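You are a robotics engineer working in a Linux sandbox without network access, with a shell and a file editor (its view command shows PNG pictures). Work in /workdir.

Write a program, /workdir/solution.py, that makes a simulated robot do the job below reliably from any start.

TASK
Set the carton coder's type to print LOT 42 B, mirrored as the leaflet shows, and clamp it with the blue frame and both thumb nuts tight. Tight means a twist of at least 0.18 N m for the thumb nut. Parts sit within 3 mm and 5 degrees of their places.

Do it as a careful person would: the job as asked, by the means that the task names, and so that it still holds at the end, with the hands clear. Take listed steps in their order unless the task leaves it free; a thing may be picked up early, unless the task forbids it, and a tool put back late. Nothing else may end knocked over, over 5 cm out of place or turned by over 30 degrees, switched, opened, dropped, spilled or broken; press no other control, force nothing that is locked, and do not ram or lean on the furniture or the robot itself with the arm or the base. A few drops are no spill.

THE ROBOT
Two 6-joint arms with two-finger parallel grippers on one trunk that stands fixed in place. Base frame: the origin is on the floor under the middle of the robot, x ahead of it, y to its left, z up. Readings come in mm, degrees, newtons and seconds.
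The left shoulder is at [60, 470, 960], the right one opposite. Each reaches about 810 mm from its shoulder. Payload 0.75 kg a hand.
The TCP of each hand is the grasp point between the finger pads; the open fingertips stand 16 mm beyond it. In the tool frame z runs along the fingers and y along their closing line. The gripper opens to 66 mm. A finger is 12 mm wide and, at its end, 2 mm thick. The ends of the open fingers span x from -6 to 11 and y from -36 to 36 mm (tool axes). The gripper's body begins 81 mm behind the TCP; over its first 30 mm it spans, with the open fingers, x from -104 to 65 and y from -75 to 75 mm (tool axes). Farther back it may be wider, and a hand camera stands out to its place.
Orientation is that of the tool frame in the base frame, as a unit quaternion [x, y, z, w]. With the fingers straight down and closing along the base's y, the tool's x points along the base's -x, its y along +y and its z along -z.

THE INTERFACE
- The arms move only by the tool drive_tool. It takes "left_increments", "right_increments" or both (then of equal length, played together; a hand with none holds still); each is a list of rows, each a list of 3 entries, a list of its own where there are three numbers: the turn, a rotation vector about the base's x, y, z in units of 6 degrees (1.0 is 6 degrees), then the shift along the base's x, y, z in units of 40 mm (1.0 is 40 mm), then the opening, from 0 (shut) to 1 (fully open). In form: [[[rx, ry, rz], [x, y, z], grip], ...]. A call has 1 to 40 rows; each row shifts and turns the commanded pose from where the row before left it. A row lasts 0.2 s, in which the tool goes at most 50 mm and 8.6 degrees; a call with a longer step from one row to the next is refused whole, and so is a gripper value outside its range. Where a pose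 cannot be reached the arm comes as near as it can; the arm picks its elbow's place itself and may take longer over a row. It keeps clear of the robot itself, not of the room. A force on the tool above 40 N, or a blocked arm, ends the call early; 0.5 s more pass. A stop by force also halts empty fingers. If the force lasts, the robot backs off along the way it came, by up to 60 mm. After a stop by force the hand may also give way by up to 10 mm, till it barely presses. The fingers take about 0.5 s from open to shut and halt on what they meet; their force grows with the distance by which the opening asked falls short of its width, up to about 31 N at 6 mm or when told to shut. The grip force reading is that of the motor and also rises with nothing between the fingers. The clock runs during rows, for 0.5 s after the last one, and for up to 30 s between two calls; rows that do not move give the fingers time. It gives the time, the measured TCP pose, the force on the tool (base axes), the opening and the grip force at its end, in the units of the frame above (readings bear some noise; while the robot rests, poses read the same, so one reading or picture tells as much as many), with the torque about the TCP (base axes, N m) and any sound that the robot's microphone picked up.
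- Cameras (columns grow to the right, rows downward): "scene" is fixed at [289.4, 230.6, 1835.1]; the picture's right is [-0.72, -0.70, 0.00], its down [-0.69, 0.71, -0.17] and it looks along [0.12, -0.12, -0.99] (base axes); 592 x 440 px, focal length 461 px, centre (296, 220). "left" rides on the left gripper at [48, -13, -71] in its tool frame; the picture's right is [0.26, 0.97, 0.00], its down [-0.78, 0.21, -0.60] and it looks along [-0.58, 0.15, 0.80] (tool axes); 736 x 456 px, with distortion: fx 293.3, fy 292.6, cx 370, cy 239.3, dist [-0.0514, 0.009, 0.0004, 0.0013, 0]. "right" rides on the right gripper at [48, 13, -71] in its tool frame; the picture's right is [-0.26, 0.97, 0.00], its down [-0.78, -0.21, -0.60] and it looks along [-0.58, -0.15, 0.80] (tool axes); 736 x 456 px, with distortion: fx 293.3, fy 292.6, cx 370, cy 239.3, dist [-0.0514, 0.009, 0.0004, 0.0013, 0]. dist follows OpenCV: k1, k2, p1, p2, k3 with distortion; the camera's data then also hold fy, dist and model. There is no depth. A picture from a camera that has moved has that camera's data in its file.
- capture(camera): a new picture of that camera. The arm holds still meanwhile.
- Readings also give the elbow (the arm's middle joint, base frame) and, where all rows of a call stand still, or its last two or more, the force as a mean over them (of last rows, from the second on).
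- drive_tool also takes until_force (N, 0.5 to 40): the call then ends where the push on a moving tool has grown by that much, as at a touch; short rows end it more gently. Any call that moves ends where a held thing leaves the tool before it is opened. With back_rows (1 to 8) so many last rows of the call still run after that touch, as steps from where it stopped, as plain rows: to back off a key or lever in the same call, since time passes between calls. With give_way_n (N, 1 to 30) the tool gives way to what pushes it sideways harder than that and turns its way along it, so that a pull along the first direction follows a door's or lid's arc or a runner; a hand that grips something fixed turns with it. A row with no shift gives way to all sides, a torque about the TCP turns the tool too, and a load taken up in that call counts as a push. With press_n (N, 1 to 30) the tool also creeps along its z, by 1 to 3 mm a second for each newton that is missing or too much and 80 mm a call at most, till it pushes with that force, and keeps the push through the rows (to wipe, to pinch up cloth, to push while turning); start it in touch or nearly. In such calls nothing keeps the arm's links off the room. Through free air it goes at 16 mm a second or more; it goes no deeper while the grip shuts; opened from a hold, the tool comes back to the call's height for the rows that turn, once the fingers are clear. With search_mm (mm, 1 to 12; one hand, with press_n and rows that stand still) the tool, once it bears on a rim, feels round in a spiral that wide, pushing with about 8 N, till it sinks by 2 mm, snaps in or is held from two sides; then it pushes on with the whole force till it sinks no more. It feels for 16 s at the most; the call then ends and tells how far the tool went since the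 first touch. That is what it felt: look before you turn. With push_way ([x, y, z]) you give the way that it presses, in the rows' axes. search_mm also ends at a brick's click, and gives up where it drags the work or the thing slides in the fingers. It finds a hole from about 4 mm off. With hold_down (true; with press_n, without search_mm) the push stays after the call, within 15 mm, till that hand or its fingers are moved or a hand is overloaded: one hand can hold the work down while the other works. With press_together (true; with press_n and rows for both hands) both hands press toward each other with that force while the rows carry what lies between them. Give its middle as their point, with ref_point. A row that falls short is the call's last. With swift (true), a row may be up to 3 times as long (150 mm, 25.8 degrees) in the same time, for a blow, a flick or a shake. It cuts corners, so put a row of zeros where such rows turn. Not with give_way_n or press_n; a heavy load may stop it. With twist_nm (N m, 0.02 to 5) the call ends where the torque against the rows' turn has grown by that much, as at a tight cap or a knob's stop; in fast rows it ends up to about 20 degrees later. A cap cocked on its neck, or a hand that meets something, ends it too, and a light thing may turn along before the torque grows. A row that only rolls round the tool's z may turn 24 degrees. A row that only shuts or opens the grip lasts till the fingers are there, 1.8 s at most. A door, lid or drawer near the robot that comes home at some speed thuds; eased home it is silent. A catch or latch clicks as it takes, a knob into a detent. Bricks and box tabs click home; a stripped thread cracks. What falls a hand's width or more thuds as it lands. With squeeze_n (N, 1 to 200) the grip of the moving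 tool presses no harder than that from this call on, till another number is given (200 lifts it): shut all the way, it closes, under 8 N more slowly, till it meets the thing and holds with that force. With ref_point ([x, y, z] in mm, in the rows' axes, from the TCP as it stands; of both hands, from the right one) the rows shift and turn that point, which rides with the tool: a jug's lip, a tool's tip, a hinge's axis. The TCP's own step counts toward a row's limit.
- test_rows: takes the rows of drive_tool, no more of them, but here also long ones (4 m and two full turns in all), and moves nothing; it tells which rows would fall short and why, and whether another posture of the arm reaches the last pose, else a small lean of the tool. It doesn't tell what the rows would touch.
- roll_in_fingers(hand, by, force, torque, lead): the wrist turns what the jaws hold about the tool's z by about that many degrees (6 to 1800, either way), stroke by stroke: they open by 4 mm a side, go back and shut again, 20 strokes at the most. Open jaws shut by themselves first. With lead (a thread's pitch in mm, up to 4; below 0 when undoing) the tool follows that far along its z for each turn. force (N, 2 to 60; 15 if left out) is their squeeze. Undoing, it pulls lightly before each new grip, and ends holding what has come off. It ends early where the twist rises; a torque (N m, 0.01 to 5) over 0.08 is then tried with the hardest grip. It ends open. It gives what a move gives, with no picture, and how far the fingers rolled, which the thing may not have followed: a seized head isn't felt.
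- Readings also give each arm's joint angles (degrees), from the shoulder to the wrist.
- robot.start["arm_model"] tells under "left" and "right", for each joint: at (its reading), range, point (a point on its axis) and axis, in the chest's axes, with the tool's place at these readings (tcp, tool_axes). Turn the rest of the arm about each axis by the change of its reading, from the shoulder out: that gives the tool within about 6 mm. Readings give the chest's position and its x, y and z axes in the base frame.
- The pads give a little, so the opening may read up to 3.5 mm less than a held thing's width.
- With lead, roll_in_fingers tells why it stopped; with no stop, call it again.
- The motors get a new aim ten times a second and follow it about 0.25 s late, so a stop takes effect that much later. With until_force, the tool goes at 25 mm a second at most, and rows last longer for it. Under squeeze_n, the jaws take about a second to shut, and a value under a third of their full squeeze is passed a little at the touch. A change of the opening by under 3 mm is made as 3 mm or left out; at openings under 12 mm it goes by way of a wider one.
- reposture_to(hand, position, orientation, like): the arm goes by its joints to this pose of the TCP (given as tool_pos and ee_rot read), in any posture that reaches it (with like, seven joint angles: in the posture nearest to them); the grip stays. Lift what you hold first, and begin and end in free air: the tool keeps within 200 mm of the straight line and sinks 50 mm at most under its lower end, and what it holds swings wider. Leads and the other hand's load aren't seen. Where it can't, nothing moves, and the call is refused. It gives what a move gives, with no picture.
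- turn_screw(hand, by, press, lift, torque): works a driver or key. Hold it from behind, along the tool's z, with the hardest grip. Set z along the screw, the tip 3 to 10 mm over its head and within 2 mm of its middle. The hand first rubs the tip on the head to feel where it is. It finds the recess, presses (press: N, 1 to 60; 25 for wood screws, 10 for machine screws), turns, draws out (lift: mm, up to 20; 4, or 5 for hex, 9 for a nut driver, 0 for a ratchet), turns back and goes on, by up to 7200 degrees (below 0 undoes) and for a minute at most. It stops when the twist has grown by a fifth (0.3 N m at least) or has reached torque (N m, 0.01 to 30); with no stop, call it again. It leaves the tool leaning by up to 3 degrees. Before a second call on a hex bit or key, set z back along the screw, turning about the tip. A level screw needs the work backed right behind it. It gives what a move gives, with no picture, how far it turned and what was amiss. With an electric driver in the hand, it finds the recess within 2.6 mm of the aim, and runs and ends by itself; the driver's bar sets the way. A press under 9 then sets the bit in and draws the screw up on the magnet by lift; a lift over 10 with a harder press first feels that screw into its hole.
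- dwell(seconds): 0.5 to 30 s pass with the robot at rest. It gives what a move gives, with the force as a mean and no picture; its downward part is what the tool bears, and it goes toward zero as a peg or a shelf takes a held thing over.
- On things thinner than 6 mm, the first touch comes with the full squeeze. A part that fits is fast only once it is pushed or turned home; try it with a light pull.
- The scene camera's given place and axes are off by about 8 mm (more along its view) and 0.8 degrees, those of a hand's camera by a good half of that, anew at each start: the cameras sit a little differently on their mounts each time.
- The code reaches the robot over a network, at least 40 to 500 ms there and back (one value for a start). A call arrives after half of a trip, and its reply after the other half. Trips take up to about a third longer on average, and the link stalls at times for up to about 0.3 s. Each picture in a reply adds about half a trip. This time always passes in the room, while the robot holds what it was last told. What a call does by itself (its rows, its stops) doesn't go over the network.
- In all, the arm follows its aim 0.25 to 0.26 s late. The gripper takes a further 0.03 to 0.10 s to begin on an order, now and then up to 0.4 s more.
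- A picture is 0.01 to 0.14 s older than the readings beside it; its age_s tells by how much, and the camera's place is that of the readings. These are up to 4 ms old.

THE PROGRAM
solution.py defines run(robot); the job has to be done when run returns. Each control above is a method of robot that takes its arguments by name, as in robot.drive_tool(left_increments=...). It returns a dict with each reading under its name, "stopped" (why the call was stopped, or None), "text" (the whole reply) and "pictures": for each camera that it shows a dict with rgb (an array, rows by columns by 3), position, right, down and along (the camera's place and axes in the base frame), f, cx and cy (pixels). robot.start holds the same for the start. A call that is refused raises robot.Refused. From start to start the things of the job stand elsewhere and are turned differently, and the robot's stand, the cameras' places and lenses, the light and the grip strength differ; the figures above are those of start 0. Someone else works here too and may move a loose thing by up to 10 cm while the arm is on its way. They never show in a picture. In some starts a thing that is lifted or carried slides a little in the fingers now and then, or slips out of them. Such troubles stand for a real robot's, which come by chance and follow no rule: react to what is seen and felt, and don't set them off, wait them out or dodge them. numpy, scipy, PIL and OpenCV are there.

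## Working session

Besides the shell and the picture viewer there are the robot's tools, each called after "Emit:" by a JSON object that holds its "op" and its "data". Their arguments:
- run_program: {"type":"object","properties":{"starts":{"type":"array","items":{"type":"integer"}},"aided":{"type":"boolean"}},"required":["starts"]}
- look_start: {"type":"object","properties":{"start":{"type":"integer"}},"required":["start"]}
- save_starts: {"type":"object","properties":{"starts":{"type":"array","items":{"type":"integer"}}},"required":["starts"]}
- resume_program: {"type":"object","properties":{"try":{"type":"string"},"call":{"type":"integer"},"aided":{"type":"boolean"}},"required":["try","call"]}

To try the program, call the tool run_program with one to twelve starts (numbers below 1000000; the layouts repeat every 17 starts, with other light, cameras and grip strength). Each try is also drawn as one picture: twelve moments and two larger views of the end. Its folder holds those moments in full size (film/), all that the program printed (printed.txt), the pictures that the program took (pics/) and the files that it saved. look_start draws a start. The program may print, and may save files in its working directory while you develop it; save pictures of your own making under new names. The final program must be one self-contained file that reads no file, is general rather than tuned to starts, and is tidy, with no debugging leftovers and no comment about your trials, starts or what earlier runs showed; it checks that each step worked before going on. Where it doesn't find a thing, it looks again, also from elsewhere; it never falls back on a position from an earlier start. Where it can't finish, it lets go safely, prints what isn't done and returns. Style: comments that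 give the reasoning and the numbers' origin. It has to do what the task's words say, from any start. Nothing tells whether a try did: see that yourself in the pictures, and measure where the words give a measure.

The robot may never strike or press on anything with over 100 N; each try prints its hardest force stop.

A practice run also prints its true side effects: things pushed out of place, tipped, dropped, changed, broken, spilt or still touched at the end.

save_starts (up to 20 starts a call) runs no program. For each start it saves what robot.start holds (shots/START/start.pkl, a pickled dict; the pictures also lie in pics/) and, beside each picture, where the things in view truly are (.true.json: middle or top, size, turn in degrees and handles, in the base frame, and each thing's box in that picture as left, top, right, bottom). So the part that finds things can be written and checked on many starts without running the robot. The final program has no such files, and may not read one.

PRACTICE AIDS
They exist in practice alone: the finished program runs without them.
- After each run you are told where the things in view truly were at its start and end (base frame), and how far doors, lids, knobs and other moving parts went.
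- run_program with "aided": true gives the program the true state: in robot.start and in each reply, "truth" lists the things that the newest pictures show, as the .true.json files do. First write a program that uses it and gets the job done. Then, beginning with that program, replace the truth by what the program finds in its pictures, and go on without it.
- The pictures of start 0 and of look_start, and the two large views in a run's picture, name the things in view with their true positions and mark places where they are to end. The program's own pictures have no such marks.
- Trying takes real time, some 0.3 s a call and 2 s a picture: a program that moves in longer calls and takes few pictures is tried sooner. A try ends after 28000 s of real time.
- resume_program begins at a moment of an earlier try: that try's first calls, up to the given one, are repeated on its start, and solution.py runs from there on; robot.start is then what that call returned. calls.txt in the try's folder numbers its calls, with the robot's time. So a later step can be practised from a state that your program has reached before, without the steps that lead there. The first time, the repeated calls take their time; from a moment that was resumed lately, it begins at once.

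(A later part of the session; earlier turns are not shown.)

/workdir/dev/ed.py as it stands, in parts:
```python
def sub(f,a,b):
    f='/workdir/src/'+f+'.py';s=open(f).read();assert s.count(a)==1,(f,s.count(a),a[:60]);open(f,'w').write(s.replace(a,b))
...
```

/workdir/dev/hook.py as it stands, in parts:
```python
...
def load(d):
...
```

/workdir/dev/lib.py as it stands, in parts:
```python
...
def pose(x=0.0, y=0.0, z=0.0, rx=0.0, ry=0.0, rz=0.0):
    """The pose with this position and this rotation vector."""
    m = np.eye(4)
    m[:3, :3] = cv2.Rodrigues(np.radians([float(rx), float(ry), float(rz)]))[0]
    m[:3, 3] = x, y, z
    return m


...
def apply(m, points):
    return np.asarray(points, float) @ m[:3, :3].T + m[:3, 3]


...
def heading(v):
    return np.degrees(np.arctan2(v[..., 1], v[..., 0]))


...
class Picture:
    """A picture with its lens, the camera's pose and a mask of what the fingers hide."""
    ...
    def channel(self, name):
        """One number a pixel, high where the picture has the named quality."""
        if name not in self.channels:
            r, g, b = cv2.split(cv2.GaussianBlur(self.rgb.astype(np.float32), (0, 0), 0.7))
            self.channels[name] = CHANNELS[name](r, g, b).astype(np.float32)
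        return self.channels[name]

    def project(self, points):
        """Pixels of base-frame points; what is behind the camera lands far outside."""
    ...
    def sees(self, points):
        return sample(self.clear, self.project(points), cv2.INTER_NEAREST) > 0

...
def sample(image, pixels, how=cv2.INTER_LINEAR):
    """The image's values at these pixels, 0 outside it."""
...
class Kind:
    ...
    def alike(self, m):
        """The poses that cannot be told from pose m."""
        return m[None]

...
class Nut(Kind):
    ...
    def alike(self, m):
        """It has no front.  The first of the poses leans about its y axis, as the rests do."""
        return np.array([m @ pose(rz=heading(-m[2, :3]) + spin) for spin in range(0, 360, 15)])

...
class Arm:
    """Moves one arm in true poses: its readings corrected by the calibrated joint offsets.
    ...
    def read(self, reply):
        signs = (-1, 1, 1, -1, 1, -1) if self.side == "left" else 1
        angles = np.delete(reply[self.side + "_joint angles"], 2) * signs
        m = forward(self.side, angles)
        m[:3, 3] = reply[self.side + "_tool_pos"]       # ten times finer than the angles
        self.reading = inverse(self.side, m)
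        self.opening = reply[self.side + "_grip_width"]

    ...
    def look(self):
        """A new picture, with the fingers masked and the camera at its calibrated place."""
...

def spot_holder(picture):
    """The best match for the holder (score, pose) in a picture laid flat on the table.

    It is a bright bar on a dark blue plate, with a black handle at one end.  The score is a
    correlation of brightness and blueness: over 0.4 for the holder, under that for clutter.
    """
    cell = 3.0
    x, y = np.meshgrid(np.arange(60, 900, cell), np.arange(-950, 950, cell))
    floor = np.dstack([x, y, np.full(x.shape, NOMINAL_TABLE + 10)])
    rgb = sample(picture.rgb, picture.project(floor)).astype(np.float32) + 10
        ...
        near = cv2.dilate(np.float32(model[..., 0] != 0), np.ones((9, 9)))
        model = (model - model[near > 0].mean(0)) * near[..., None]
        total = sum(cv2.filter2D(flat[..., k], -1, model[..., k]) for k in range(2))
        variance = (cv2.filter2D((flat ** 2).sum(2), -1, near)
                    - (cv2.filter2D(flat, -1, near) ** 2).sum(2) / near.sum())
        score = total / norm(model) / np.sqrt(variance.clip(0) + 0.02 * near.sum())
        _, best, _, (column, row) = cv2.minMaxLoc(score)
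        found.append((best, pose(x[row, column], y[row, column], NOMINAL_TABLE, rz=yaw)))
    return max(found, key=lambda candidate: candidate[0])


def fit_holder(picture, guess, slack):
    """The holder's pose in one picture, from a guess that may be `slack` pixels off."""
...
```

```bash
cd /workdir && cat src/d_arm.py
```

```text
# ---------------------------------------------------------------- one arm and its camera

FULL_OPENING = 66.0
# Corners of the finger on the tool's +y side, with its pad at y = 0.
FINGER = np.array([(8, 0, 15), (-2, 0, 15), (8.5, 1.9, 15), (20, 27.6, -43), (-30, 8, -64),
                   (22, 8, -64), (29, 60, -46), (-30, 60, -70)], float)
# The outline of its tip as the hand's camera sees it.
FINGER_EDGES = edges_between([(14.21, 14.74, -14), (7, -0.1, 14.9), (-1.3, -0.2, 14)],
                             [(8.48, 1.89, 15), (-1, -0.21, 14.54), (-15.74, 3.89, -25)],
                             "black", 1.5)


def on_finger(points, opening, sign):
    return (points + (0, opening / 2, 0)) * (1, sign, 1)


def step_sizes(tools):
    """Shifts and turns from each pose of a sequence to the next."""
    turns = Rotation.from_matrix(tools[1:, :3, :3] @ np.swapaxes(tools[:-1, :3, :3], 1, 2))
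    return np.diff(tools[:, :3, 3], axis=0), np.degrees(turns.as_rotvec())


def between(a, b, count=12):
    """Poses on the straight way from a to b."""
    step = six(inv(a) @ b)
    return np.array([a @ pose(*step * t) for t in np.linspace(0, 1, count)])


def lag_terms(q, ways):
    """The factors of each joint's sag and friction: 1, load, way of turning, way times load.

    The load is the torque of the arm's weight, about 1 with the links held out level.
    """
    forearm = about(1, q[1] + q[2])
    hand = forearm @ about(2, q[3]) @ about(1, q[4])
    moment = np.cross(hand[:, 2], (0, 0, -1))
    elbow = forearm[0, 2] + 0.25 * hand[0, 2]
    shoulder = 0.6 * np.sin(np.radians(q[1] + CRANK)) + 0.5 * elbow
    load = np.array([0, shoulder, elbow, moment @ forearm[:, 2], moment @ hand[:, 1], 0])
    return np.array([np.ones(6), load, ways, ways * abs(load)])


# Degrees of lag for each of these factors and each joint, as measured on this type of arm.
TYPICAL_LAG = np.array([(0, 0.05, 0, 0, 0, 0), (0, -1.42, -0.5, -0.5, -0.48, 0),
                        (0.34, 0.1, 0.35, 0.1, 0.08, 0.28), (0, 0.68, 0.07, 0, 0, 0)])
STIFFNESS = np.array([80, 80, 80, 10, 10, 10])       # N m a radian: torque read against lag


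class Arm:
    """Moves one arm in true poses: its readings corrected by the calibrated joint offsets.

    Each joint comes to rest behind its command by a sag plus or minus its friction,
    according to the way it last turned.  Both are learnt from every free move (with a
    Kalman filter) and added to the commands.
    """

    def __init__(self, robot, side):
        self.robot, self.side = robot, side
        self.offsets = np.zeros(6)
        self.read(robot.start)
        self.mount = inv(self.tool) @ Picture(robot.start["pictures"][side]).camera
        self.lag = TYPICAL_LAG.copy()
        self.lag_doubt = np.diag(np.repeat([0.1, 0.15, 0.06, 0.07], 6) ** 2)
        self.aim = None              # the command, as joint angles; None while it isn't known
        self.grip = 1.0
        self.held = self.hold = None     # the part in the fingers and its pose in the tool frame
        self.grip_index = None           # which of its kind's grips that is
        self.parked = False
        self.finger_mount = self.window = None      # set by measure_mount

    def read(self, reply):
        signs = (-1, 1, 1, -1, 1, -1) if self.side == "left" else 1
        angles = np.delete(reply[self.side + "_joint angles"], 2) * signs
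        m = forward(self.side, angles)
        m[:3, 3] = reply[self.side + "_tool_pos"]       # ten times finer than the angles
        self.reading = inverse(self.side, m)
        self.opening = reply[self.side + "_grip_width"]

    @property
    def joints(self):
        return self.reading + self.offsets

    @property
    def tool(self):
        return forward(self.side, self.joints)

    # ---- moving

    def call(self, control, **arguments):
        try:
            reply = getattr(self.robot, control)(**arguments)
        except self.robot.Refused as refusal:
            raise Trouble(f"the {self.side} arm refused a move: {refusal}") from None
        self.read(reply)
        return reply

    def command(self, m):
        """Set the command outright (drive_tool only adds to it), so that it is known."""
        self.call("reposture_to", hand=self.side, position=m[:3, 3].tolist(),
                  orientation=Rotation.from_matrix(m[:3, :3]).as_quat().tolist())
        self.aim = inverse(self.side, m)
        self.lag[0] = TYPICAL_LAG[0]         # this term had taken up the drift of the old command
        self.lag_doubt[:6, :6] += 0.15 ** 2 * np.eye(6)

    def drive(self, rows, **limits):
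        reply = self.call("drive_tool", **{self.side + "_increments": rows}, **limits)
        why = reply["stopped"] or "out of reach" * ("out of reach" in reply["text"])
        if why:
            self.aim = None
            sort = Resisted if "torque grew" in why else Trouble
            raise sort(f"the {self.side} arm halted: {why}")

    def send(self, aims, **limits):
        """Play joint commands as rows, each a little under the limit of 50 mm and 8.6 degrees."""
        chain = [self.aim]
        for aim in aims:
            shift, turn = step_sizes(forward(self.side, [chain[-1], aim]))
            pieces = 1 + int(max(norm(shift) / 47, norm(turn) / 8.1))
            chain += list(np.linspace(chain[-1], aim, pieces + 1)[1:])
        rows = [[(turn / 6).tolist(), (shift / 40).tolist(), self.grip]
                for shift, turn in zip(*step_sizes(forward(self.side, chain)))]
        self.aim = None
        for first in range(0, len(rows), 40):
            self.drive(rows[first:first + 40], **limits)
        self.aim = chain[-1]

    def lag_at(self, q, ways):
        return (self.lag * lag_terms(q, ways + np.zeros(6))).sum(0)

    def hold_here(self):
        """After the robot has changed the command by itself, make it the present pose."""
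        self.command(forward(self.side, self.reading + self.lag_at(self.joints, 0)))

    def aims_along(self, path, pace, ways):
        """Joint commands for a dense path of true joint angles, and the ways the joints end on.

        A pace of 1 is 85 % of the robot's top speed.
        """
        shifts, turns = step_sizes(forward(self.side, path))
        lengths = np.maximum(norm(shifts, axis=1) / 42, norm(turns, axis=1) / 7.6)
        rows = np.r_[0, np.cumsum(lengths)] / pace
        # Easing out makes the joints stop alike each time, which the learnt lag relies on.
        steps = [0.4] + [1] * int(np.ceil(rows[-1] - 1.3)) + [0.6, 0.24, 0.06, 0]
        aims, before = [], path[0]
        for mark in np.cumsum(steps) / sum(steps) * rows[-1]:
            q = np.array([np.interp(mark, rows, column) for column in path.T])
            ways = np.clip(ways + (q - before) / 0.1, -1, 1)
            aims.append(q - self.offsets + self.lag_at(q, ways))
            before = q
        return aims, ways

    @property
    def ways(self):
        """Where each joint stands within its friction, from -1 to 1."""
        sag, full = self.lag_at(self.joints, 0), self.lag_at(self.joints, 1)
        return np.clip((self.aim - self.reading - sag) / np.maximum(full - sag, 0.05), -1, 1)

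    def follow(self, path, pace=1.0, free=True, **limits):
        """Go along a path of true joint angles; `free` if it ends touching nothing."""
        self.parked = False
        if self.aim is None:
            self.hold_here()
        aims, ways = self.aims_along(path, pace, self.ways)
        self.send(aims, **limits)
        if free and norm(self.miss(forward(self.side, path[-1]))) < 7:
            self.learn_lag(path[-1], ways)
        elif free:
            note("far off", self.miss(forward(self.side, path[-1])))
            self.aim = None          # more than friction explains: set the command anew

    def jacobian(self, q):
        """The tool's shift and turn for a degree of each joint."""
        return np.hstack(step_sizes(forward(self.side, q + 0.01 * np.tri(7, 6, -1)))).T / 0.01

    def pressing(self, newtons):
        """What to add to the joint angles to push straight down.

        Merely aiming too deep would also push the hand outward, by half as much.
        """
        levers = np.degrees(self.jacobian(self.joints)[2]) / 1000
        return -np.degrees(newtons * levers / STIFFNESS)

    def learn_lag(self, q, ways):
        jacobian = self.jacobian(q)
        h = jacobian @ np.hstack([np.diag(term) for term in lag_terms(q, ways)])
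        noise = np.diag([0.6] * 3 + [0.2] * 3) ** 2        # the robot's rounding of its command
        self.lag_doubt[:6, :6] += 0.03 ** 2 * np.eye(6)
        gain = self.lag_doubt @ h.T @ inv(h @ self.lag_doubt @ h.T + noise)
        self.lag += (gain @ jacobian @ (q - self.joints)).reshape(4, 6)
        self.lag_doubt -= gain @ h @ self.lag_doubt

    def line(self, target, pace=0.4, free=True):
        self.follow(inverse(self.side, between(self.tool, target)), pace, free)

    def wring(self, path, **limits):
        """Turn something that guides the hand, without making up for the joints' lag.

        The stop on twist is dependable only in rows that all turn about the same axis.
        """
        if self.aim is None:
            self.hold_here()
        self.send(self.aim + path[1:] - path[0], **limits)

    def relax(self):
        """Ease off a push, so that the hand does not spring aside when the jaws open.

        A stretched arm rises by 5 mm for 2 mm of error in its command, which would lift a
        part off its seat.  So it eases off in steps, and only till the hand begins to rise.
        """
        level = self.tool[2, 3]
        for share in (0.4, 0.5, 0.7):
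            if self.aim is None or self.tool[2, 3] > level + 0.7:
                break
            slack = self.reading + self.lag_at(self.joints, (0, 0.5, 1, 0, 0, 0))
            self.send([self.aim + share * (slack - self.aim)])

    def miss(self, target):
        """How far the pads are from where the target pose has them."""
        return apply(self.tool, PAD) - apply(target, PAD)

    def settle(self, target, within=1.2):
        """Close in on a pose, at best to the 1 mm that the robot rounds its command to."""
        for _ in range(4):
            if norm(self.miss(target) * (1, 1, 0.7)) < within:
                break
            self.line(target)
        off = norm(self.miss(target))
        if off > within + 3:
            raise Trouble(f"the {self.side} hand is held up {off:.0f} mm from its aim")

    def set_opening(self, opening):
        self.grip = min(opening / FULL_OPENING, 1.0)
        self.drive([[[0, 0, 0], [0, 0, 0], self.grip]] * 2)

    def shut_on(self, name, width):
        """Grip a thing of this width; the pads give up to 3.5 mm."""
        self.set_opening(0)
        if not width - 4.5 < self.opening < width + 1.5:
            raise Trouble(f"the jaws shut to {self.opening:.0f} mm, which is not the {name}")

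    # ---- seeing

    def look(self):
        """A new picture, with the fingers masked and the camera at its calibrated place."""
        picture = Picture(self.robot.capture(camera=self.side)["pictures"][self.side])
        picture.camera = self.mount
        for sign in (-1, 1):
            picture.hide(on_finger(FINGER, self.opening, sign))
        picture.arm, picture.reading = self, self.reading
        picture.camera = self.tool @ self.mount
        return picture

    def measure_mount(self):
        """Find where the camera sits on the hand from the outline of the open fingers."""
        fingers = [Edges(on_finger(FINGER_EDGES.points, self.opening, sign),
                         FINGER_EDGES.ways * (sign, 1, sign), "black") for sign in (-1, 1)]
        picture = Picture(self.robot.capture(camera=self.side)["pictures"][self.side])
        picture.camera = self.mount
        starts = np.mgrid[-12:13:6, -12:13:6, -12:13:8].reshape(3, -1).T    # 3 times the usual 4 mm
        found = max((fit(lambda _: fingers, pose(*start), [picture], (6, 6, 6, 0.3, 0.3, 0.3),
                         (16, 8, 4, 2)) for start in starts), key=lambda f: f.count)
        if found.share < 0.75:           # one finger alone makes up to 0.65
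            return False
        self.mount = self.finger_mount = inv(found.pose) @ self.mount
        self.window = picture            # what the camera can see, in the tool frame
        picture.camera = self.mount
        for sign in (-1, 1):
            picture.hide(on_finger(FINGER, FULL_OPENING, sign))
        return True

    def would_see(self, tools, points):
        """For each tool pose, which of the points the camera would have in view."""
        return self.window.sees((points - tools[:, None, :3, 3]) @ tools[:, :3, :3])


# ---------------------------------------------------------------- reach and room

def lattice(xs, ys, zs, radius):
    return [(x, y, z, radius) for x in xs for y in ys for z in zs]


# The hand as balls (x, y, z, radius) in the tool frame.  One finger, as FINGER:
FINGER_BALLS = np.array(
    lattice((-2, 3, 8), [1], [15], 1) + lattice((-3, 3, 8), [2.7], [8], 2.4)
    + lattice((-5, 1, 7), [5], [-1], 4) + lattice((-6, 7), [8.5], [-13], 6.5)
    + lattice((-9, 8), [13], [-28], 9) + lattice((-12, 10), [19], [-46], 13)
    + lattice((-14, 12), [25], [-68], 18))
# The slide rail, the camera, the box on the other side of the hand, the motor and the wrist:
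HAND_BALLS = np.array(
    lattice((-25, 25), (-57, -19, 19, 57), [-98], 24) + lattice([50], (-14, 14), [-84], 24)
    + lattice((-72, -98), (-17, 17), [-126], 25) + lattice([0], [0], (-150, -200), 50))

BERTH = 8.0      # the body keeps this much farther off than the fingers: the type board's height

Obstacle = namedtuple("Obstacle", "into half")      # a box: base-to-box transform, half sizes


def obstacle(m, corners):
    low, high = corners.min(0), corners.max(0)
    return Obstacle(inv(m @ pose(*(low + high) / 2)), (high - low) / 2)


def distance(points, obstacles):
    """From each point to the nearest obstacle; below zero inside one."""
    flat = np.reshape(points, (-1, 3))
    nearest = np.full(len(flat), np.inf)
    for into, half in obstacles:
        x, y, z = (abs(apply(into, flat)) - half).T
        outside = np.sqrt(x.clip(0) ** 2 + y.clip(0) ** 2 + z.clip(0) ** 2)
        nearest = np.minimum(nearest, outside + np.maximum(np.maximum(x, y), z).clip(None, 0))
    return nearest.reshape(np.shape(points)[:-1])


def clearance(tools, opening, obstacles, load=()):
    """For each tool pose, the least gap between the obstacles and the hand with its load."""
    finger = FINGER_BALLS + (0, opening / 2, 0, 0)
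    balls = np.vstack([finger, finger * (1, -1, 1, 1), HAND_BALLS + (0, 0, 0, BERTH)]
                      + [(*corner, 0) for corner in load])
    centres = balls[:, :3] @ np.swapaxes(tools[:, :3, :3], 1, 2) + tools[:, None, :3, 3]
    return (distance(centres, obstacles) - balls[:, 3]).min(1, initial=np.inf)


# The joints' ranges less 3 to 5 degrees for their lag.  The elbow (straight at 11 degrees)
# and the wrist (straight at 0) are kept bent, as the arm loses a direction there.
JOINT_LOW = np.array([-170, -100, 36, -170, 10, -171])
JOINT_HIGH = np.array([170, 66, 170, 170, 122, 171])
JOINT_EASE = np.array([10, 5, 14, 10, 12, 10])


def strain(arm, tools):
    """0 for poses that the arm takes with ease, 1 a joint at its limit, infinite beyond."""
    q = inverse(arm.side, tools) - arm.offsets
    room = np.minimum(q - JOINT_LOW, JOINT_HIGH - q) / JOINT_EASE
    return np.where((room > 0).all(-1), ((1 - room).clip(0) ** 2).sum(-1), np.inf)
```

```bash
cd /workdir && sed -n 1,200p src/c_parts.py; cat dev/hook.py; cat dev/ed.py
```

```text
# ---------------------------------------------------------------- the holder and the parts
# Holder frame: origin on the table under the pocket's middle, x toward the handle, z up.

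RIM, FLOOR, POCKET_END = 22.2, 14.4, 43.1        # top of the holder; its pocket
STUD_X, STUD_TOP = 70.3, 40.0
FRAME_THICKNESS = 6.0
THREAD_START, THREAD_END = 34.4, 28.4            # a nut's foot before and after its six turns
FOOT, SHOULDER_Z, FACE_Z = 8.0, 25.0, 26.7       # a block's flange, body and raised type
BEVEL = 0.8                                      # round the top of its body


def holder_edges(eye):
    """In red light the blue nest is dark, and the table and the aluminium on it are bright."""
    return [reverse(with_walls(loop(rectangle(101.85, 39.95, 4), "red", 5), eye, 4)),
            loop(rectangle(83, 21.07, RIM), "red", 4)]


def pocket_edges(eye):
    """The holder's edges and, for close views that miss its ends, the pocket's dark bevel."""
    return holder_edges(eye) + [reverse(loop(rectangle(44.1, 13.4, RIM), "red", 3))]


def ring(x, half_x, half_y):
    return circle(1, 0, count=14)[:, :2] * (half_x, half_y) + (x, 0)


# Each block's length and the outline of its type, mirrored as it is seen from above:
# anticlockwise, holes clockwise.  In these axes a block stands as the leaflet shows it.
TYPE = {
    "LOT": (36.4, [[(-16.5, 7), (-16.5, 4.7), (-12.8, 4.7), (-12.8, -7), (-10.4, -7),
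                    (-10.4, 4.7), (-6.7, 4.7), (-6.7, 7)],
                   ring(0.35, 6.1, 7.3), ring(0.35, 3.55, 5.1)[::-1],
                   [(7.6, -7), (16.3, -7), (16.3, 7), (14, 7), (14, -4.8), (7.6, -4.8)]]),
    "4": (16.0, [[(-3.9, 7.1), (-3.9, -2.1), (-6.2, -2.1), (-6.2, -4.2), (-3.9, -4.2),
                  (-3.9, -7.1), (-1.1, -7.1), (-1.1, -4.2), (6.2, -4.2), (6.2, -2), (-0.4, 7.1)],
                 [(-1.2, 4.6), (3.6, -2.1), (-1.1, -2.1)]]),
    "2": (14.6, [[(-5.8, -7.1), (5.8, -7.1), (5.8, -5.2), (3.5, -2.4), (-1.8, 1.5), (-2.5, 3.5),
                  (-1.2, 4.9), (1, 4.9), (2.3, 3.1), (5.5, 3.4), (4.3, 5.9), (1.5, 7.1), (-2, 7.1),
                  (-4.8, 5.8), (-5.7, 3.2), (-4.7, 0.3), (2.6, -4.9), (-5.8, -4.9)]]),
    "B": (17.6, [[(6.2, 7.1), (-1.5, 7.1), (-4, 6.3), (-5.3, 4.6), (-5.3, 2.4), (-3.5, 0.5),
                  (-5.5, -1), (-6.2, -3.2), (-5.3, -5.6), (-2.5, -7.1), (6.2, -7.1)],
                 [(3.4, 1.4), (-1, 1.4), (-2.3, 2.3), (-2.3, 3.9), (-1, 4.9), (3.4, 4.9)],
                 [(3.4, -4.9), (-1.5, -4.9), (-3.2, -3.7), (-3.2, -2.1), (-1.5, -0.9),
                  (3.4, -0.9)]]),
    "7": (13.2, [[(5.1, 7), (-5.1, 7), (-5.1, 4.8), (-1.3, -1.5), (-0.2, -7.1), (3.1, -7.1),
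                  (1.5, -1.3), (-2.4, 4.8), (5.1, 4.8)]]),
    "1": (12.0, [[(-3.4, -7), (3.4, -7), (3.4, -4.9), (0.9, -4.9), (0.9, 4.8), (3.3, 2.4),
                  (3.4, 4.8), (0.9, 7.1), (-1.2, 7.1), (-1.2, -4.9), (-3.4, -4.9)]]),
    "A": (18.8, [[(-6.4, -7), (-3.6, -7), (-2.3, -3.4), (2.3, -3.4), (3.6, -7), (6.4, -7),
                  (1.7, 7.2), (-1.7, 7.2)], [(-1.8, -1), (0, 5.2), (1.8, -1)]]),
}
ROW = ("LOT", "4", "2", "B")         # the leaflet's order, from the handle end on

DOWN = pose(ry=180)
PAD = np.array([3.0, 0.0, 13.0])     # tool point midway across the pads, 3 mm from their tips

CELL = 0.7                           # about the size of a pixel on the bench in a close view
TILTS = np.arange(-150, 151, 7.5)


def grip_at(point, azimuth, tilt):
    """Tool pose that pinches at a point.  The jaws close level, across the azimuth.

    At a positive tilt the fingers point along the azimuth and the camera is on top.
    """
    return pose(*point, rz=azimuth + 180) @ DOWN @ pose(ry=tilt) @ pose(*-PAD)


def upright(poses):
    """Only a part that stands shows for sure which one it is, and which way round."""
    return lean(poses) < 40


def lowest(kind, m):
    return apply(m, kind.corners)[:, 2].min()


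class Kind:
    """What one sort of part looks like, how it can rest and where it can be gripped.

    Each sort names its colour channel (`stuff`), the radius that a close view has to take
    in (`size`) and how far its middle may lie from that of its patch of colour (`slack`).
    Its grips are tool poses in its own frame, in families that each run through TILTS.
    """

    def __init__(self, name, solids, rests, azimuths, retreats=(0, 5), shifts=(0,)):
        self.name, self.solids = name, solids
        self.corners = np.vstack(solids)
        self.middle = (self.corners.min(0) + self.corners.max(0)) / 2
        self.rests = self.stances = [self.set_down(rest) for rest in rests]
        # Shallow grips suit a narrow place and off-centre ones a far one, but both are less safe.
        self.grips, self.widths, self.risks = map(np.array, zip(*(
            (pose(shift) @ grip @ pose(z=-retreat), width, 1.5 * (retreat > 0) + abs(shift) / 25)
            for shift in shifts for retreat in retreats for azimuth in azimuths
            for grip, width in (self.grip(azimuth, tilt) for tilt in TILTS))))

    def set_down(self, m):
        """The pose moved so that the part rests on z = 0 with its middle over the origin."""
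        return shifted(m, -np.r_[apply(m, self.middle)[:2], lowest(self, m)])

    def settled(self, m, table):
        """The rest that the part falls into when it is let go at pose m."""
        rest = max(self.rests, key=lambda r: r[2, :3] @ m[2, :3])
        level = self.set_down(m @ turn_onto(rest[2, :3], m[2, :3]))
        return shifted(level, (*apply(m, self.middle)[:2], table))

    def alike(self, m):
        """The poses that cannot be told from pose m."""
        return m[None]

    def oddity(self, m, ground):
        """By how much pose m has to match a picture better than others do, to be believed."""
        return 0.1 * (lean(m) > 150)         # it seldom stands on its head

    def shape(self, eye):
        """Those of its edges that are the same whichever way round it lies."""
        return self.edges(eye)

    def marks(self, eye):
        """Those of its edges that still show when it is in its place."""
        return self.edges(eye)

    def gaps(self, eye):
        """Sets of outlines within which the part does not show its own colour."""
        return []


class Block(Kind):
    stuff, size, slack = "brass", 18, 14

    def __init__(self, name):
        self.length, strokes = TYPE[name]
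        half = self.length / 2
        self.strokes = [np.c_[np.array(s, float), np.full(len(s), FACE_Z)] for s in strokes]
        ends = [np.roll(s, -1, 0) for s in self.strokes]
        self.face = edges_between(np.vstack(self.strokes), np.vstack(ends), "yellow", 1.3)
        # The top as a picture: brass 1, ink 0.
        size = np.int32(np.array([9, half]) / CELL)
        ink = [np.int32((s[:, :2] / CELL + size[::-1]) * 16) for s in self.strokes]
        top = cv2.fillPoly(np.ones(2 * size + 1, np.float32), ink, 0, shift=4)
        self.stamp = cv2.GaussianBlur(top, (0, 0), 0.7)
        # On a flank, the 3 mm of flange prop the foot up by 10 degrees.
        rests = [pose(), pose(ry=90), pose(ry=-90), pose(rx=100), pose(rx=-100), pose(rx=180)]
        body = np.r_[box(-half, half, -9, 9, FOOT, SHOULDER_Z - BEVEL),
                     rectangle(half - BEVEL, 9 - BEVEL, SHOULDER_Z)]
        super().__init__(name, [box(-half, half, -12, 12, 0, FOOT), body], rests, (0, 90, 180, 270))

    def grip(self, azimuth, tilt):
        """Leaning fingers reach past the middle, but never toward the end that meets the row.

        On the flanks they keep off the flange, unless they come from its side.
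        """
        ahead = 3.5 * np.sin(np.radians(2 * np.clip(tilt, -90, 90)))
        x, y, _ = apply(pose(rz=azimuth), (ahead, 0, 0))
        if azimuth % 180:
            return grip_at((x, y, 17.5 if abs(tilt) < 60 else 16), azimuth, tilt), self.length
        if abs(tilt) > 90:
            return grip_at((0, 0, 5), azimuth, tilt), 24
        return grip_at((min(x, 0) - 1, y, 17.5 if abs(tilt) < 75 else 18.5), azimuth, tilt), 18

    def gaps(self, eye):
        return [self.strokes] if eye[2] > FACE_Z else []

    def edges(self, eye):
        return self.shape(eye) + (self.marks(eye) if unit(eye - (0, 0, FACE_Z))[2] > 0.3 else [])

    def shape(self, eye):
        return outline(self.solids, eye, "yellow", 1.5)

    def marks(self, eye):
        return [reverse(self.face)]


class Nut(Kind):
    stuff, size, slack = "dark", 18, 10
    width = 25.6

    def __init__(self):
        head = np.r_[circle(12.55, 14), circle(12.55, 24)]      # midway up the knurls
        stem = np.r_[circle(7, 0), circle(7, 14)]
        # On its side it rests on the rims of head and stem, which slope by 22.5 degrees,
        # or on the knurls alone.
        rests = [pose(ry=a) for a in (0, 67.5, 90, 180, -90, -67.5)]
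        super().__init__("nut", [head, stem], rests, [0])
        # It may also come to lean on an edge.
        self.stances = [self.set_down(pose(ry=a)) for a in (0, 67.5, 90, 120, 150, 180)]

    def grip(self, azimuth, tilt):
        return grip_at((0, 0, 18), azimuth, tilt), self.width

    def alike(self, m):
        """It has no front.  The first of the poses leans about its y axis, as the rests do."""
        return np.array([m @ pose(rz=heading(-m[2, :3]) + spin) for spin in range(0, 360, 15)])

    def settled(self, m, table):
        spun = self.alike(m)[0]
        return super().settled(spun, table) @ inv(spun) @ m

    def edges(self, eye):
        found = [edges._replace(rough=0.8) for edges in outline(self.solids, eye, "black", 1.5)]
"development only: logs every call, lets a log be replayed"
import pickle,time,numpy as np,sys
np.set_printoptions(suppress=True,precision=2,linewidth=200)
class Rec:
    def __init__(s,r):
        s.r=r;s.Refused=r.Refused;s.start=r.start;s.f=open('log.pkl','wb');s.n=0;s.t=0;s.truth={};s.put('start',{},r.start)
    def put(s,name,k,r):
        import cv2
        if isinstance(r,dict):
            r=dict(r);s.t=r.get('time',s.t);s.last=r
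            for t in r.get('truth',[]): s.truth[t['name']+(str(t['centre']) if 'nut' in t['name'] else '')]=t
            r['pictures']={c:dict(p,rgb=cv2.imencode('.png',np.asarray(p['rgb']),[16,1])[1]) for c,p in r.get('pictures',{}).items()}
        pickle.dump((name,k,r),s.f);s.f.flush()
    def __getattr__(s,name):
        def call(**k):
            s.n+=1
            try: r=getattr(s.r,name)(**k)
            except s.r.Refused as e: s.put(name,k,str(e));raise
            s.put(name,k,r)
            ex=[l for l in r['text'].split('\n') if not l.startswith(('left_','right_','chest','time','left joints','right joints','stops so'))]
            if name!='capture' and (ex or r['stopped']) and 'torque grew' not in r['text']: s.note('REPLY',name,r['stopped'],ex)
            return r
        return call
def wrap(run,G):
    def run2(robot):
        rec=robot if hasattr(type(robot),'replay') else Rec(robot);out=open('out.txt','w')
        def note(*a):
            if isinstance(a[0],str) and a[0]=='STATE': save(G,a[1],'state%d.pkl'%rec.n);a=a[:1]+a[2:]
            if isinstance(a[0],str) and a[0]=='PIC':
                import dbg,cv2,os
                if a[1]!='sight': pickle.dump((rec.n,a[1],{k:v for k,v in vars(a[2]).items() if k not in('arm','channels')},[(m.__self__.name,p) for m,p in a[5]],a[2].arm.tool,dict(rec.truth) if rec is not robot else 0),open('near.pkl','ab'))
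                cv2.imwrite('v%04d%s.jpg'%(rec.n,a[1]),dbg.crop(a[2],a[3],a[4],400,a[5],'%d %s'%(rec.n,a[1]),.8));return
            if isinstance(a[0],str) and a[0]=='VIEWS':
                pickle.dump((rec.n,a[1],[{k:v for k,v in vars(p).items() if k not in('arm','channels')} for p in a[2]],*a[3:],dict(rec.truth) if rec is not robot else 0),open('views.pkl','ab'));return
            if isinstance(a[0],str) and a[0]=='TRU':
                arm,goal,hold=a[1:4];inv=np.linalg.inv
                Y=[t for t in rec.last.get('truth',[]) if 'nut' in t['name'] and np.linalg.norm(t['centre']-goal[:3,3])<50]
                a=('TW',*a[4:],rec.last[arm.side+'_wrist_torque'][2],rec.last[arm.side+'_finger_force'],Y[0]['yaw'] if Y else 'nan',G['six'](inv(goal)@arm.tool@hold)[:3].round(1),arm.opening)
            print('[%d %.0fs]'%(rec.n,rec.t),*['%.2f'%x if isinstance(x,(float,np.floating)) else x for x in a],file=out,flush=True)
        G['note']=rec.note=note;G['REC']=rec
        try: return run(rec)
        except Exception:
            import traceback;e=sys.exc_info();note('CRASH',repr(e[1]),'\n',[(f.name,f.lineno) for f in traceback.extract_tb(e[2])][1:])
            if rec is robot: raise End('crash') from e[1]
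    return run2
def load(d):
    import cv2
    f=open(d+'/log.pkl','rb')
    while 1:
        try: name,k,r=pickle.load(f)
        except EOFError: return
        if isinstance(r,dict):
            for p in r['pictures'].values(): p['rgb']=cv2.imdecode(p['rgb'],1)
        yield name,k,r
class End(BaseException): pass
class Replay:
    replay=True
    class Refused(Exception): pass
    def __init__(s,d,stop=1e9): s.L=load(d);s.last=s.start=next(s.L)[2];s.n=0;s.t=0;s.stop=stop
    def __getattr__(s,name):
        def call(**k):
            e=next(s.L,None);s.n+=1
            if e is None or e[0]!=name or s.n>s.stop: raise End((s.n,name))
            if isinstance(e[2],str): raise s.Refused(e[2])
            s.t=e[2].get('time',s.t);s.last=e[2];return e[2]
        return call
def save(G,obj,f):
    names={id(v):k for k,v in G.items() if isinstance(v,type) and v.__module__ not in('builtins',) and k!='Rotation' or k in('NUT','FRAME','REC')}
    names.update({id(v):'B:'+k for k,v in G['BLOCKS'].items()})
    class P(pickle.Pickler):
        def persistent_id(s,o):
            if isinstance(o,G['Picture']): o.channels={}
            return names.get(id(o))
    P(open(f,'wb')).dump(obj)
def restore(G,run,n):
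    import glob
    class U(pickle.Unpickler):
        def persistent_load(s,k): return G['BLOCKS'][k[2:]] if k.startswith('B:') else G.get(k)
    return U(open(sorted(glob.glob(f'/workdir/runs/*{run}'))[-1]+f'/state{n}.pkl','rb')).load()
def sub(f,a,b):
    f='/workdir/src/'+f+'.py';s=open(f).read();assert s.count(a)==1,(f,s.count(a),a[:60]);open(f,'w').write(s.replace(a,b))
def span(f,a,z,b):
    "replace from a up to (not including) z"
    f='/workdir/src/'+f+'.py';s=open(f).read();assert s.count(a)==1,(f,s.count(a),a[:60]);i=s.index(a);j=s.index(z,i+1) if z else len(s);open(f,'w').write(s[:i]+b+s[j:])
```

```bash
cd /workdir && ls runs | wc -l && ls runs/*/log.pkl | wc -l && ls runs | tail -15 && ls runs/$(ls runs | tail -1) | grep -v jpg | head -20 && head -c 1500 runs/$(ls runs | tail -1)/out.txt; ls shots | wc -l; cat build.py; ls dev tmp | head -150
```

```text
151
107
050_start1012
051_start112
051_start78
052_start1017
052_start1018
052_start1019
052_start1020
052_start1021
052_start1022
052_start1023
052_start1024
052_start1025
052_start1026
052_start1027
052_start1028
calls.txt
film
film.png
log.pkl
near.pkl
out.txt
pics
printed.txt
solution.py
state102.pkl
state117.pkl
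state124.pkl
state139.pkl
state146.pkl
state147.pkl
state196.pkl
state212.pkl
state220.pkl
state244.pkl
state261.pkl
[9 17s] holder right 0.99 210 [  5.31   1.14 -12.94  -4.64   0.45   2.69] [ 60.  45.  45. -20.  87. -99.]
[11 27s] holder right 0.98 193 [-11.62  -6.66  -1.83  -1.21   1.21   2.1 ] [ 33.  19. 113.  70.  25.  61.]
[14 38s] holder right 0.95 201 [-2.23 -0.02  0.62  0.26  0.37  0.24] [ 56.  19. 115. -79.  17. -61.]
[17 49s] holder right 0.98 197 [ 0.2   1.21 -0.36 -0.03  0.81 -0.19] [ 33.  52.  45.  26.  68. 162.]
[19 54s] holder right 0.76 150 [ 0.09 -0.1  -0.81 -0.07 -0.41 -0.25] [ 62.  31.  84. -30.  50. 114.]
[21 62s] holder right 0.99 210 [ 0.6   0.53  0.61 -0.18 -0.02 -0.06] [  45.   23.   96.    4.   32. -142.]
[23 66s] holder right 0.99 209 [-0.17 -1.14 -0.23 -0.42 -0.15  0.09] [ 67.  34.  83. -46.  55. -87.]
[28 76s] holder left 1.00 204 [-19.3  -14.4   -7.12   2.11   2.97  -1.72] [-38.  35.  68. -27.  60. -72.]
[30 87s] holder left 0.90 172 [ 2.14 -6.99 -1.7  -0.61 -0.93 -0.86] [-59.  37.  98.  81.  19.  56.]
[32 91s] holder left 0.99 193 [-0.41  0.38  0.18  0.39  0.26  0.02] [-66.  52.  44.  29.  77. 145.]
[34 94s] holder left 0.99 198 [-1.33  0.87 -0.26 -0.12  0.23 -0.02] [-49.  27.  89.  -0.  34. 135.]
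[36 98s] holder left 0.91 191 [-0.81 -0.95 -2.32 -0.31 -0.06  0.1 ] [-33.  52.  45. -29.  77. 128.]
[38 106s] holder left 0.95 201 [-0.57  0.63  0.06  0.18 -0.25 -0.11] [-40.  24. 109. -73.  21. -63.]
[40 110s] holder left 0.72 152 [ 0.05  0.68 -0.92  0.27 -0.65 -0.65] [-59.  29.  89.  23.  39. -90.]
[53 135s] spot [ 372. -227.  754.] frame 0.91 [ 372.71 -227.78  756.217
import glob,sys
# usage: build.py [dev tail file]   -> dev/lib.py (plain) and solution.py
src='\n\n'.join(open(f).read() for f in sorted(glob.glob('/workdir/src/*.py')))
open('/workdir/dev/lib.py','w').write(src+'\ndef note(*a): print(*a)\n')
if len(sys.argv)>1:
    tail='' if sys.argv[1]=='final' else '\n\n'+''.join(open(f).read() for f in sys.argv[1:] if f!='dev')+'\nimport sys;sys.path.insert(0,"/workdir/dev")\nimport hook\nrun=hook.wrap(run,globals())\n'
    if sys.argv[1]=='final': src=''.join(l for l in src.splitlines(True) if 'note(' not in l)
    open('/workdir/solution.py','w').write(src+tail)
dev:
__pycache__
calls.py
dbg.py
dry.py
ed.py
feas.py
hook.py
kin.py
lib.py
moves.py
pics.py
replay.py
same.py
seats.py
t_drop.py
t_nut.py
t_nut2.py
t_nut3.py
t_res.py
t_seat.py
t_survey.py
t_tru.py
t_tw.py
tru.py
truth.py
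tw.py
vis.py

tmp:
E3l.pkl
K020_start0.pkl
K020_start3.pkl
P017_start10.pkl
P017_start23.pkl
P017_start5.pkl
a.png
b.png
b017_start10.png
b017_start23.png
b017_start5.png
b1.pkl
b1.py
b2.py
blocks.pkl
c1.pkl
c1.py
c2.pkl
c2.py
dry
dry038_start146
dry038_start56
e.py
e1.py
e2.py
e3.py
e4.py
e5.py
e6.py
e7.py
f1.py
f10.py
f112.py
f40.py
feas.txt
fh.py
final_047.py
fr.py
g1.py
g2.py
g3.py
g4.py
glyph1.npy
glyph2.npy
glyph4.npy
glyph7.npy
glyphA.npy
glyphB.npy
glyphLOT.npy
h0.py
h1.pkl
h1.py
h2.py
h3.py
h4.py
k0.py
k1.py
k2.py
k3.py
k4.py
k5.py
kp.py
l1.py
lag.pkl
lag0.py
lag1.py
lag2.py
lst.py
m0.py
m0.txt
m1.py
m1.txt
m2.py
n.txt
ne.pkl
ne.py
ne2.py
nutviews.pkl
nv.py
o.txt
p0.py
p1.py
p2.py
p3.py
p4.py
pn.py
q1.py
r.py
r0.py
resume.txt
rl.py
rp.py
rq.py
s0.py
s1.py
s2.py
scenes0.png
scenes1.png
scenes2.png
sh.py
slips.py
src_025
src_028
src_032
src_034
src_036
src_038
src_047
v1.py
v2.py
var.py
```

```bash
cd /workdir && cat > tmp/e.py <<'EOF'
import sys;sys.path.insert(0,'dev')
from ed import *
sub('e_bench','''def spot_holder(picture):
''','''def handle_shows(picture, m):
    """From 1 for black where holder pose m has its handle to -1 for bare table; 0 if hidden."""
    handle = apply(m, np.linspace((115, 0, 14), (160, 0, 14), 10))
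    dark = sample(picture.channel("dark"), picture.project(handle))
    return ((2 * dark - 1) * picture.sees(handle)).mean()


def spot_holder(picture):
''')
sub('e_bench','''    return max(found, key=lambda candidate: candidate[0])


def fit_holder''','''    score, m = max(found, key=lambda candidate: candidate[0])
    # A finger can hide the whole handle, and then both ends match alike.
    return score, max(m, m @ pose(rz=180), key=lambda end: handle_shows(picture, end))


def fit_holder''')
EOF
python3 tmp/e.py && python3 build.py && cat > tmp/h5.py <<'EOF'
import sys;sys.path.insert(0,'dev')
from lib import *
import hook,glob,os,pickle
np.set_printoptions(suppress=True,precision=2,linewidth=200)
class Stub:
    def __init__(s,start): s.start=start
    def capture(s,camera): return s.r
D=sorted(glob.glob('runs/04[0-9]*/log.pkl')+glob.glob('runs/05*/log.pkl')+glob.glob('runs/03[4-9]*/log.pkl'))
for d in D[int(sys.argv[1])::2]:
    d=os.path.dirname(d);out=[]
    for i,(n,k,r) in enumerate(hook.load(d)):
        if n=='start': S=Stub(r);A={s:Arm(S,s) for s in('left','right')};continue
        if n!='capture':
            if isinstance(r,dict):
                for a in A.values(): a.read(r)
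            continue
        S.r=r
        p=Picture(r['pictures']['scene']) if k['camera']=='scene' else A[k['camera']].look()
        s,m=spot_holder(p);out.append('%s %.2f %4d %5.2f %5.2f |'%(k['camera'][0],s,heading(m[:3,0]),handle_shows(p,m),handle_shows(p,m@pose(rz=180))))
        if len(out)==2:break
    print(d[5:].ljust(14),*out,flush=True)
EOF
(timeout 500 python3 tmp/h5.py 0 > tmp/m0.txt 2>&1 & timeout 500 python3 tmp/h5.py 1 > tmp/m1.txt 2>&1; wait); sort tmp/m0.txt tmp/m1.txt
```

```text
034_start11    s 0.67  -84  1.00 -1.00 | l 0.54  -84  0.80 -1.00 |
034_start25    s 0.69  -84  1.00 -1.00 | r 0.49  -90  1.00  0.00 |
034_start27    s 0.68 -102  0.99 -1.00 | r 0.60 -102  1.00 -0.10 |
034_start3     s 0.54  -96  1.00 -1.00 | r 0.62  -96  1.00 -1.00 |
034_start4     s 0.72  -84  1.00 -1.00 | r 0.60  -84  0.98  0.20 |
034_start40    s 0.59  -54  1.00 -0.95 | r 0.47  -54  0.89  0.10 |
035_start27    s 0.68 -102  0.99 -1.00 | r 0.59 -102  1.00 -0.10 |
035_start40    s 0.59  -54  1.00 -0.95 | r 0.47  -54  0.95  0.10 |
035_start41    s 0.60  -90  1.00 -1.00 | r 0.52  -90  0.91 -1.00 |
035_start43    s 0.66  -96  0.99 -1.00 | r 0.66  -96  1.00 -1.00 |
035_start46    s 0.73  -84  1.00 -1.00 | l 0.61  -84  0.93 -1.00 |
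035_start47    s 0.37  -90  1.00 -1.00 | r 0.63  -90  1.00 -1.00 |
036_start41    s 0.60  -90  1.00 -1.00 | r 0.53  -90  0.93 -0.98 |
036_start46    s 0.73  -84  1.00 -1.00 | l 0.60  -84  0.96 -1.00 |
036_start48    s 0.51  -96  1.00 -1.00 | l 0.44  -90  0.00 -1.00 |
036_start49    s 0.73  -96  1.00 -1.00 | r 0.64  -96  1.00 -1.00 |
036_start50    s 0.63  -84  1.00 -1.00 | l 0.52  -84  1.00 -1.00 |
036_start51    s 0.70  -90  1.00 -1.00 | r 0.59  -96  1.00 -1.00 |
037_start146   s 0.44  -59  0.85 -1.00 | r 0.44  -54  1.00  0.00 |
037_start160   s 0.63  -90  1.00 -1.00 | r 0.59  -90  1.00 -0.40 |
037_start52    s 0.70  -90  0.99 -1.00 | r 0.53  -96  1.00 -1.00 |
037_start53    s 0.69  -84  1.00 -1.00 | r 0.63  -84  1.00 -0.30 |
037_start54    s 0.70  -96  1.00 -1.00 | r 0.56  -96  1.00  0.42 |
037_start61    s 0.63  -54  1.00 -1.00 | r 0.40  -59  1.00  0.00 |
038_start146   s 0.44  -59  0.85 -1.00 | r 0.44  -54  1.00 -1.00 |
038_start55    s 0.72  -84  0.99 -1.00 | r 0.52  -84  0.92  0.70 |
038_start56    s 0.63  -84  1.00 -1.00 | l 0.53  -90  0.20 -1.00 |
038_start57    s 0.59  -54  1.00 -0.89 | l 0.65  -54  1.00 -0.56 |
038_start58    s 0.74  -90  1.00 -0.98 | r 0.53  -90  0.80 -0.90 |
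038_start61    s 0.63  -54  1.00 -1.00 | r 0.46  -54  0.98 -1.00 |
044_start116   s 0.71  -96  1.00 -1.00 | r 0.48  -96  1.00 -0.69 |
044_start210   s 0.67 -102  1.00 -0.99 | r 0.48 -102  1.00 -0.10 |
044_start215   s 0.69  -84  1.00 -1.00 | r 0.67  -90  1.00 -1.00 |
044_start247   s 0.57  -96  1.00 -0.86 | r 0.66  -96  1.00 -1.00 |
044_start257   s 0.67  -84  1.00 -1.00 | l 0.54  -78  1.00 -1.00 |
044_start281   s 0.54  -96  0.98 -0.90 | r 0.62  -96  1.00 -0.90 |
044_start44    s 0.76 -102  1.00 -1.00 | r 0.58 -102  1.00 -1.00 |
044_start95    s 0.70 -102  0.97 -1.00 | l 0.40 -108  0.00 -1.00 |
046_start210   s 0.67 -102  1.00 -0.99 | r 0.48 -102  1.00 -0.40 |
046_start248   s 0.72 -102  1.00 -1.00 | r 0.54 -102  1.00 -0.50 |
046_start300   s 0.56  -84  0.92 -1.00 | l 0.41  -84  0.00 -1.00 |
046_start301   s 0.73  -84  1.00 -1.00 | r 0.48  -84  0.79  0.66 |
046_start302   s 0.65  -90  1.00 -1.00 | r 0.67  -90  1.00 -1.00 |
046_start303   s 0.62  -96  1.00 -1.00 | l 0.55  -90  0.70 -1.00 |
046_start304   s 0.39  -96  1.00 -1.00 | r 0.61  -96  1.00 -1.00 |
046_start305   s 0.58  -84  1.00 -1.00 | r 0.44  -84  0.74  0.00 |
050_start1004  s 0.77  -90  1.00 -1.00 | r 0.50  -90  1.00 -0.18 |
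050_start1010  s 0.69  -90  1.00 -1.00 | r 0.54  -90  0.90 -1.00 |
050_start1012  s 0.73  -96  1.00 -1.00 | r 0.61  -96  1.00 -1.00 |
051_start112   s 0.59  -59  1.00 -1.00 | r 0.40  -54  1.00 -1.00 |
051_start78    s 0.61  -54  0.95 -1.00 | r 0.44  -54  1.00 -1.00 |
052_start1017  s 0.68  -96  1.00 -1.00 | r 0.49  -90  0.99 -0.70 |
052_start1018  s 0.77  -96  1.00 -1.00 | r 0.62  -96  1.00 -1.00 |
052_start1019  s 0.63  -84  1.00 -1.00 | l 0.53  -78  1.00 -0.94 |
052_start1020  s 0.62  -90  1.00 -1.00 | r 0.60  -96  1.00 -1.00 |
052_start1021  s 0.77  -90  1.00 -1.00 | r 0.46  -90  1.00  0.70 |
052_start1022  s 0.69  -84  1.00 -1.00 | r 0.59  -84  1.00 -0.20 |
052_start1023  s 0.56  -96  1.00 -1.00 | r 0.65  -96  1.00 -1.00 |
052_start1024  s 0.70  -84  1.00 -1.00 | r 0.55  -84  1.00 -0.10 |
052_start1025  s 0.70  -84  1.00 -1.00 | l 0.50  -90  0.00 -1.00 |
052_start1026  s 0.33 -102  1.00 -1.00 | l 0.38 -102  1.00 -1.00 |
052_start1027  s 0.71  -90  1.00 -1.00 | r 0.56  -90  0.93 -0.99 |
052_start1028  s 0.54  -84  1.00 -1.00 | r 0.50  -90  1.00  0.01 |
```

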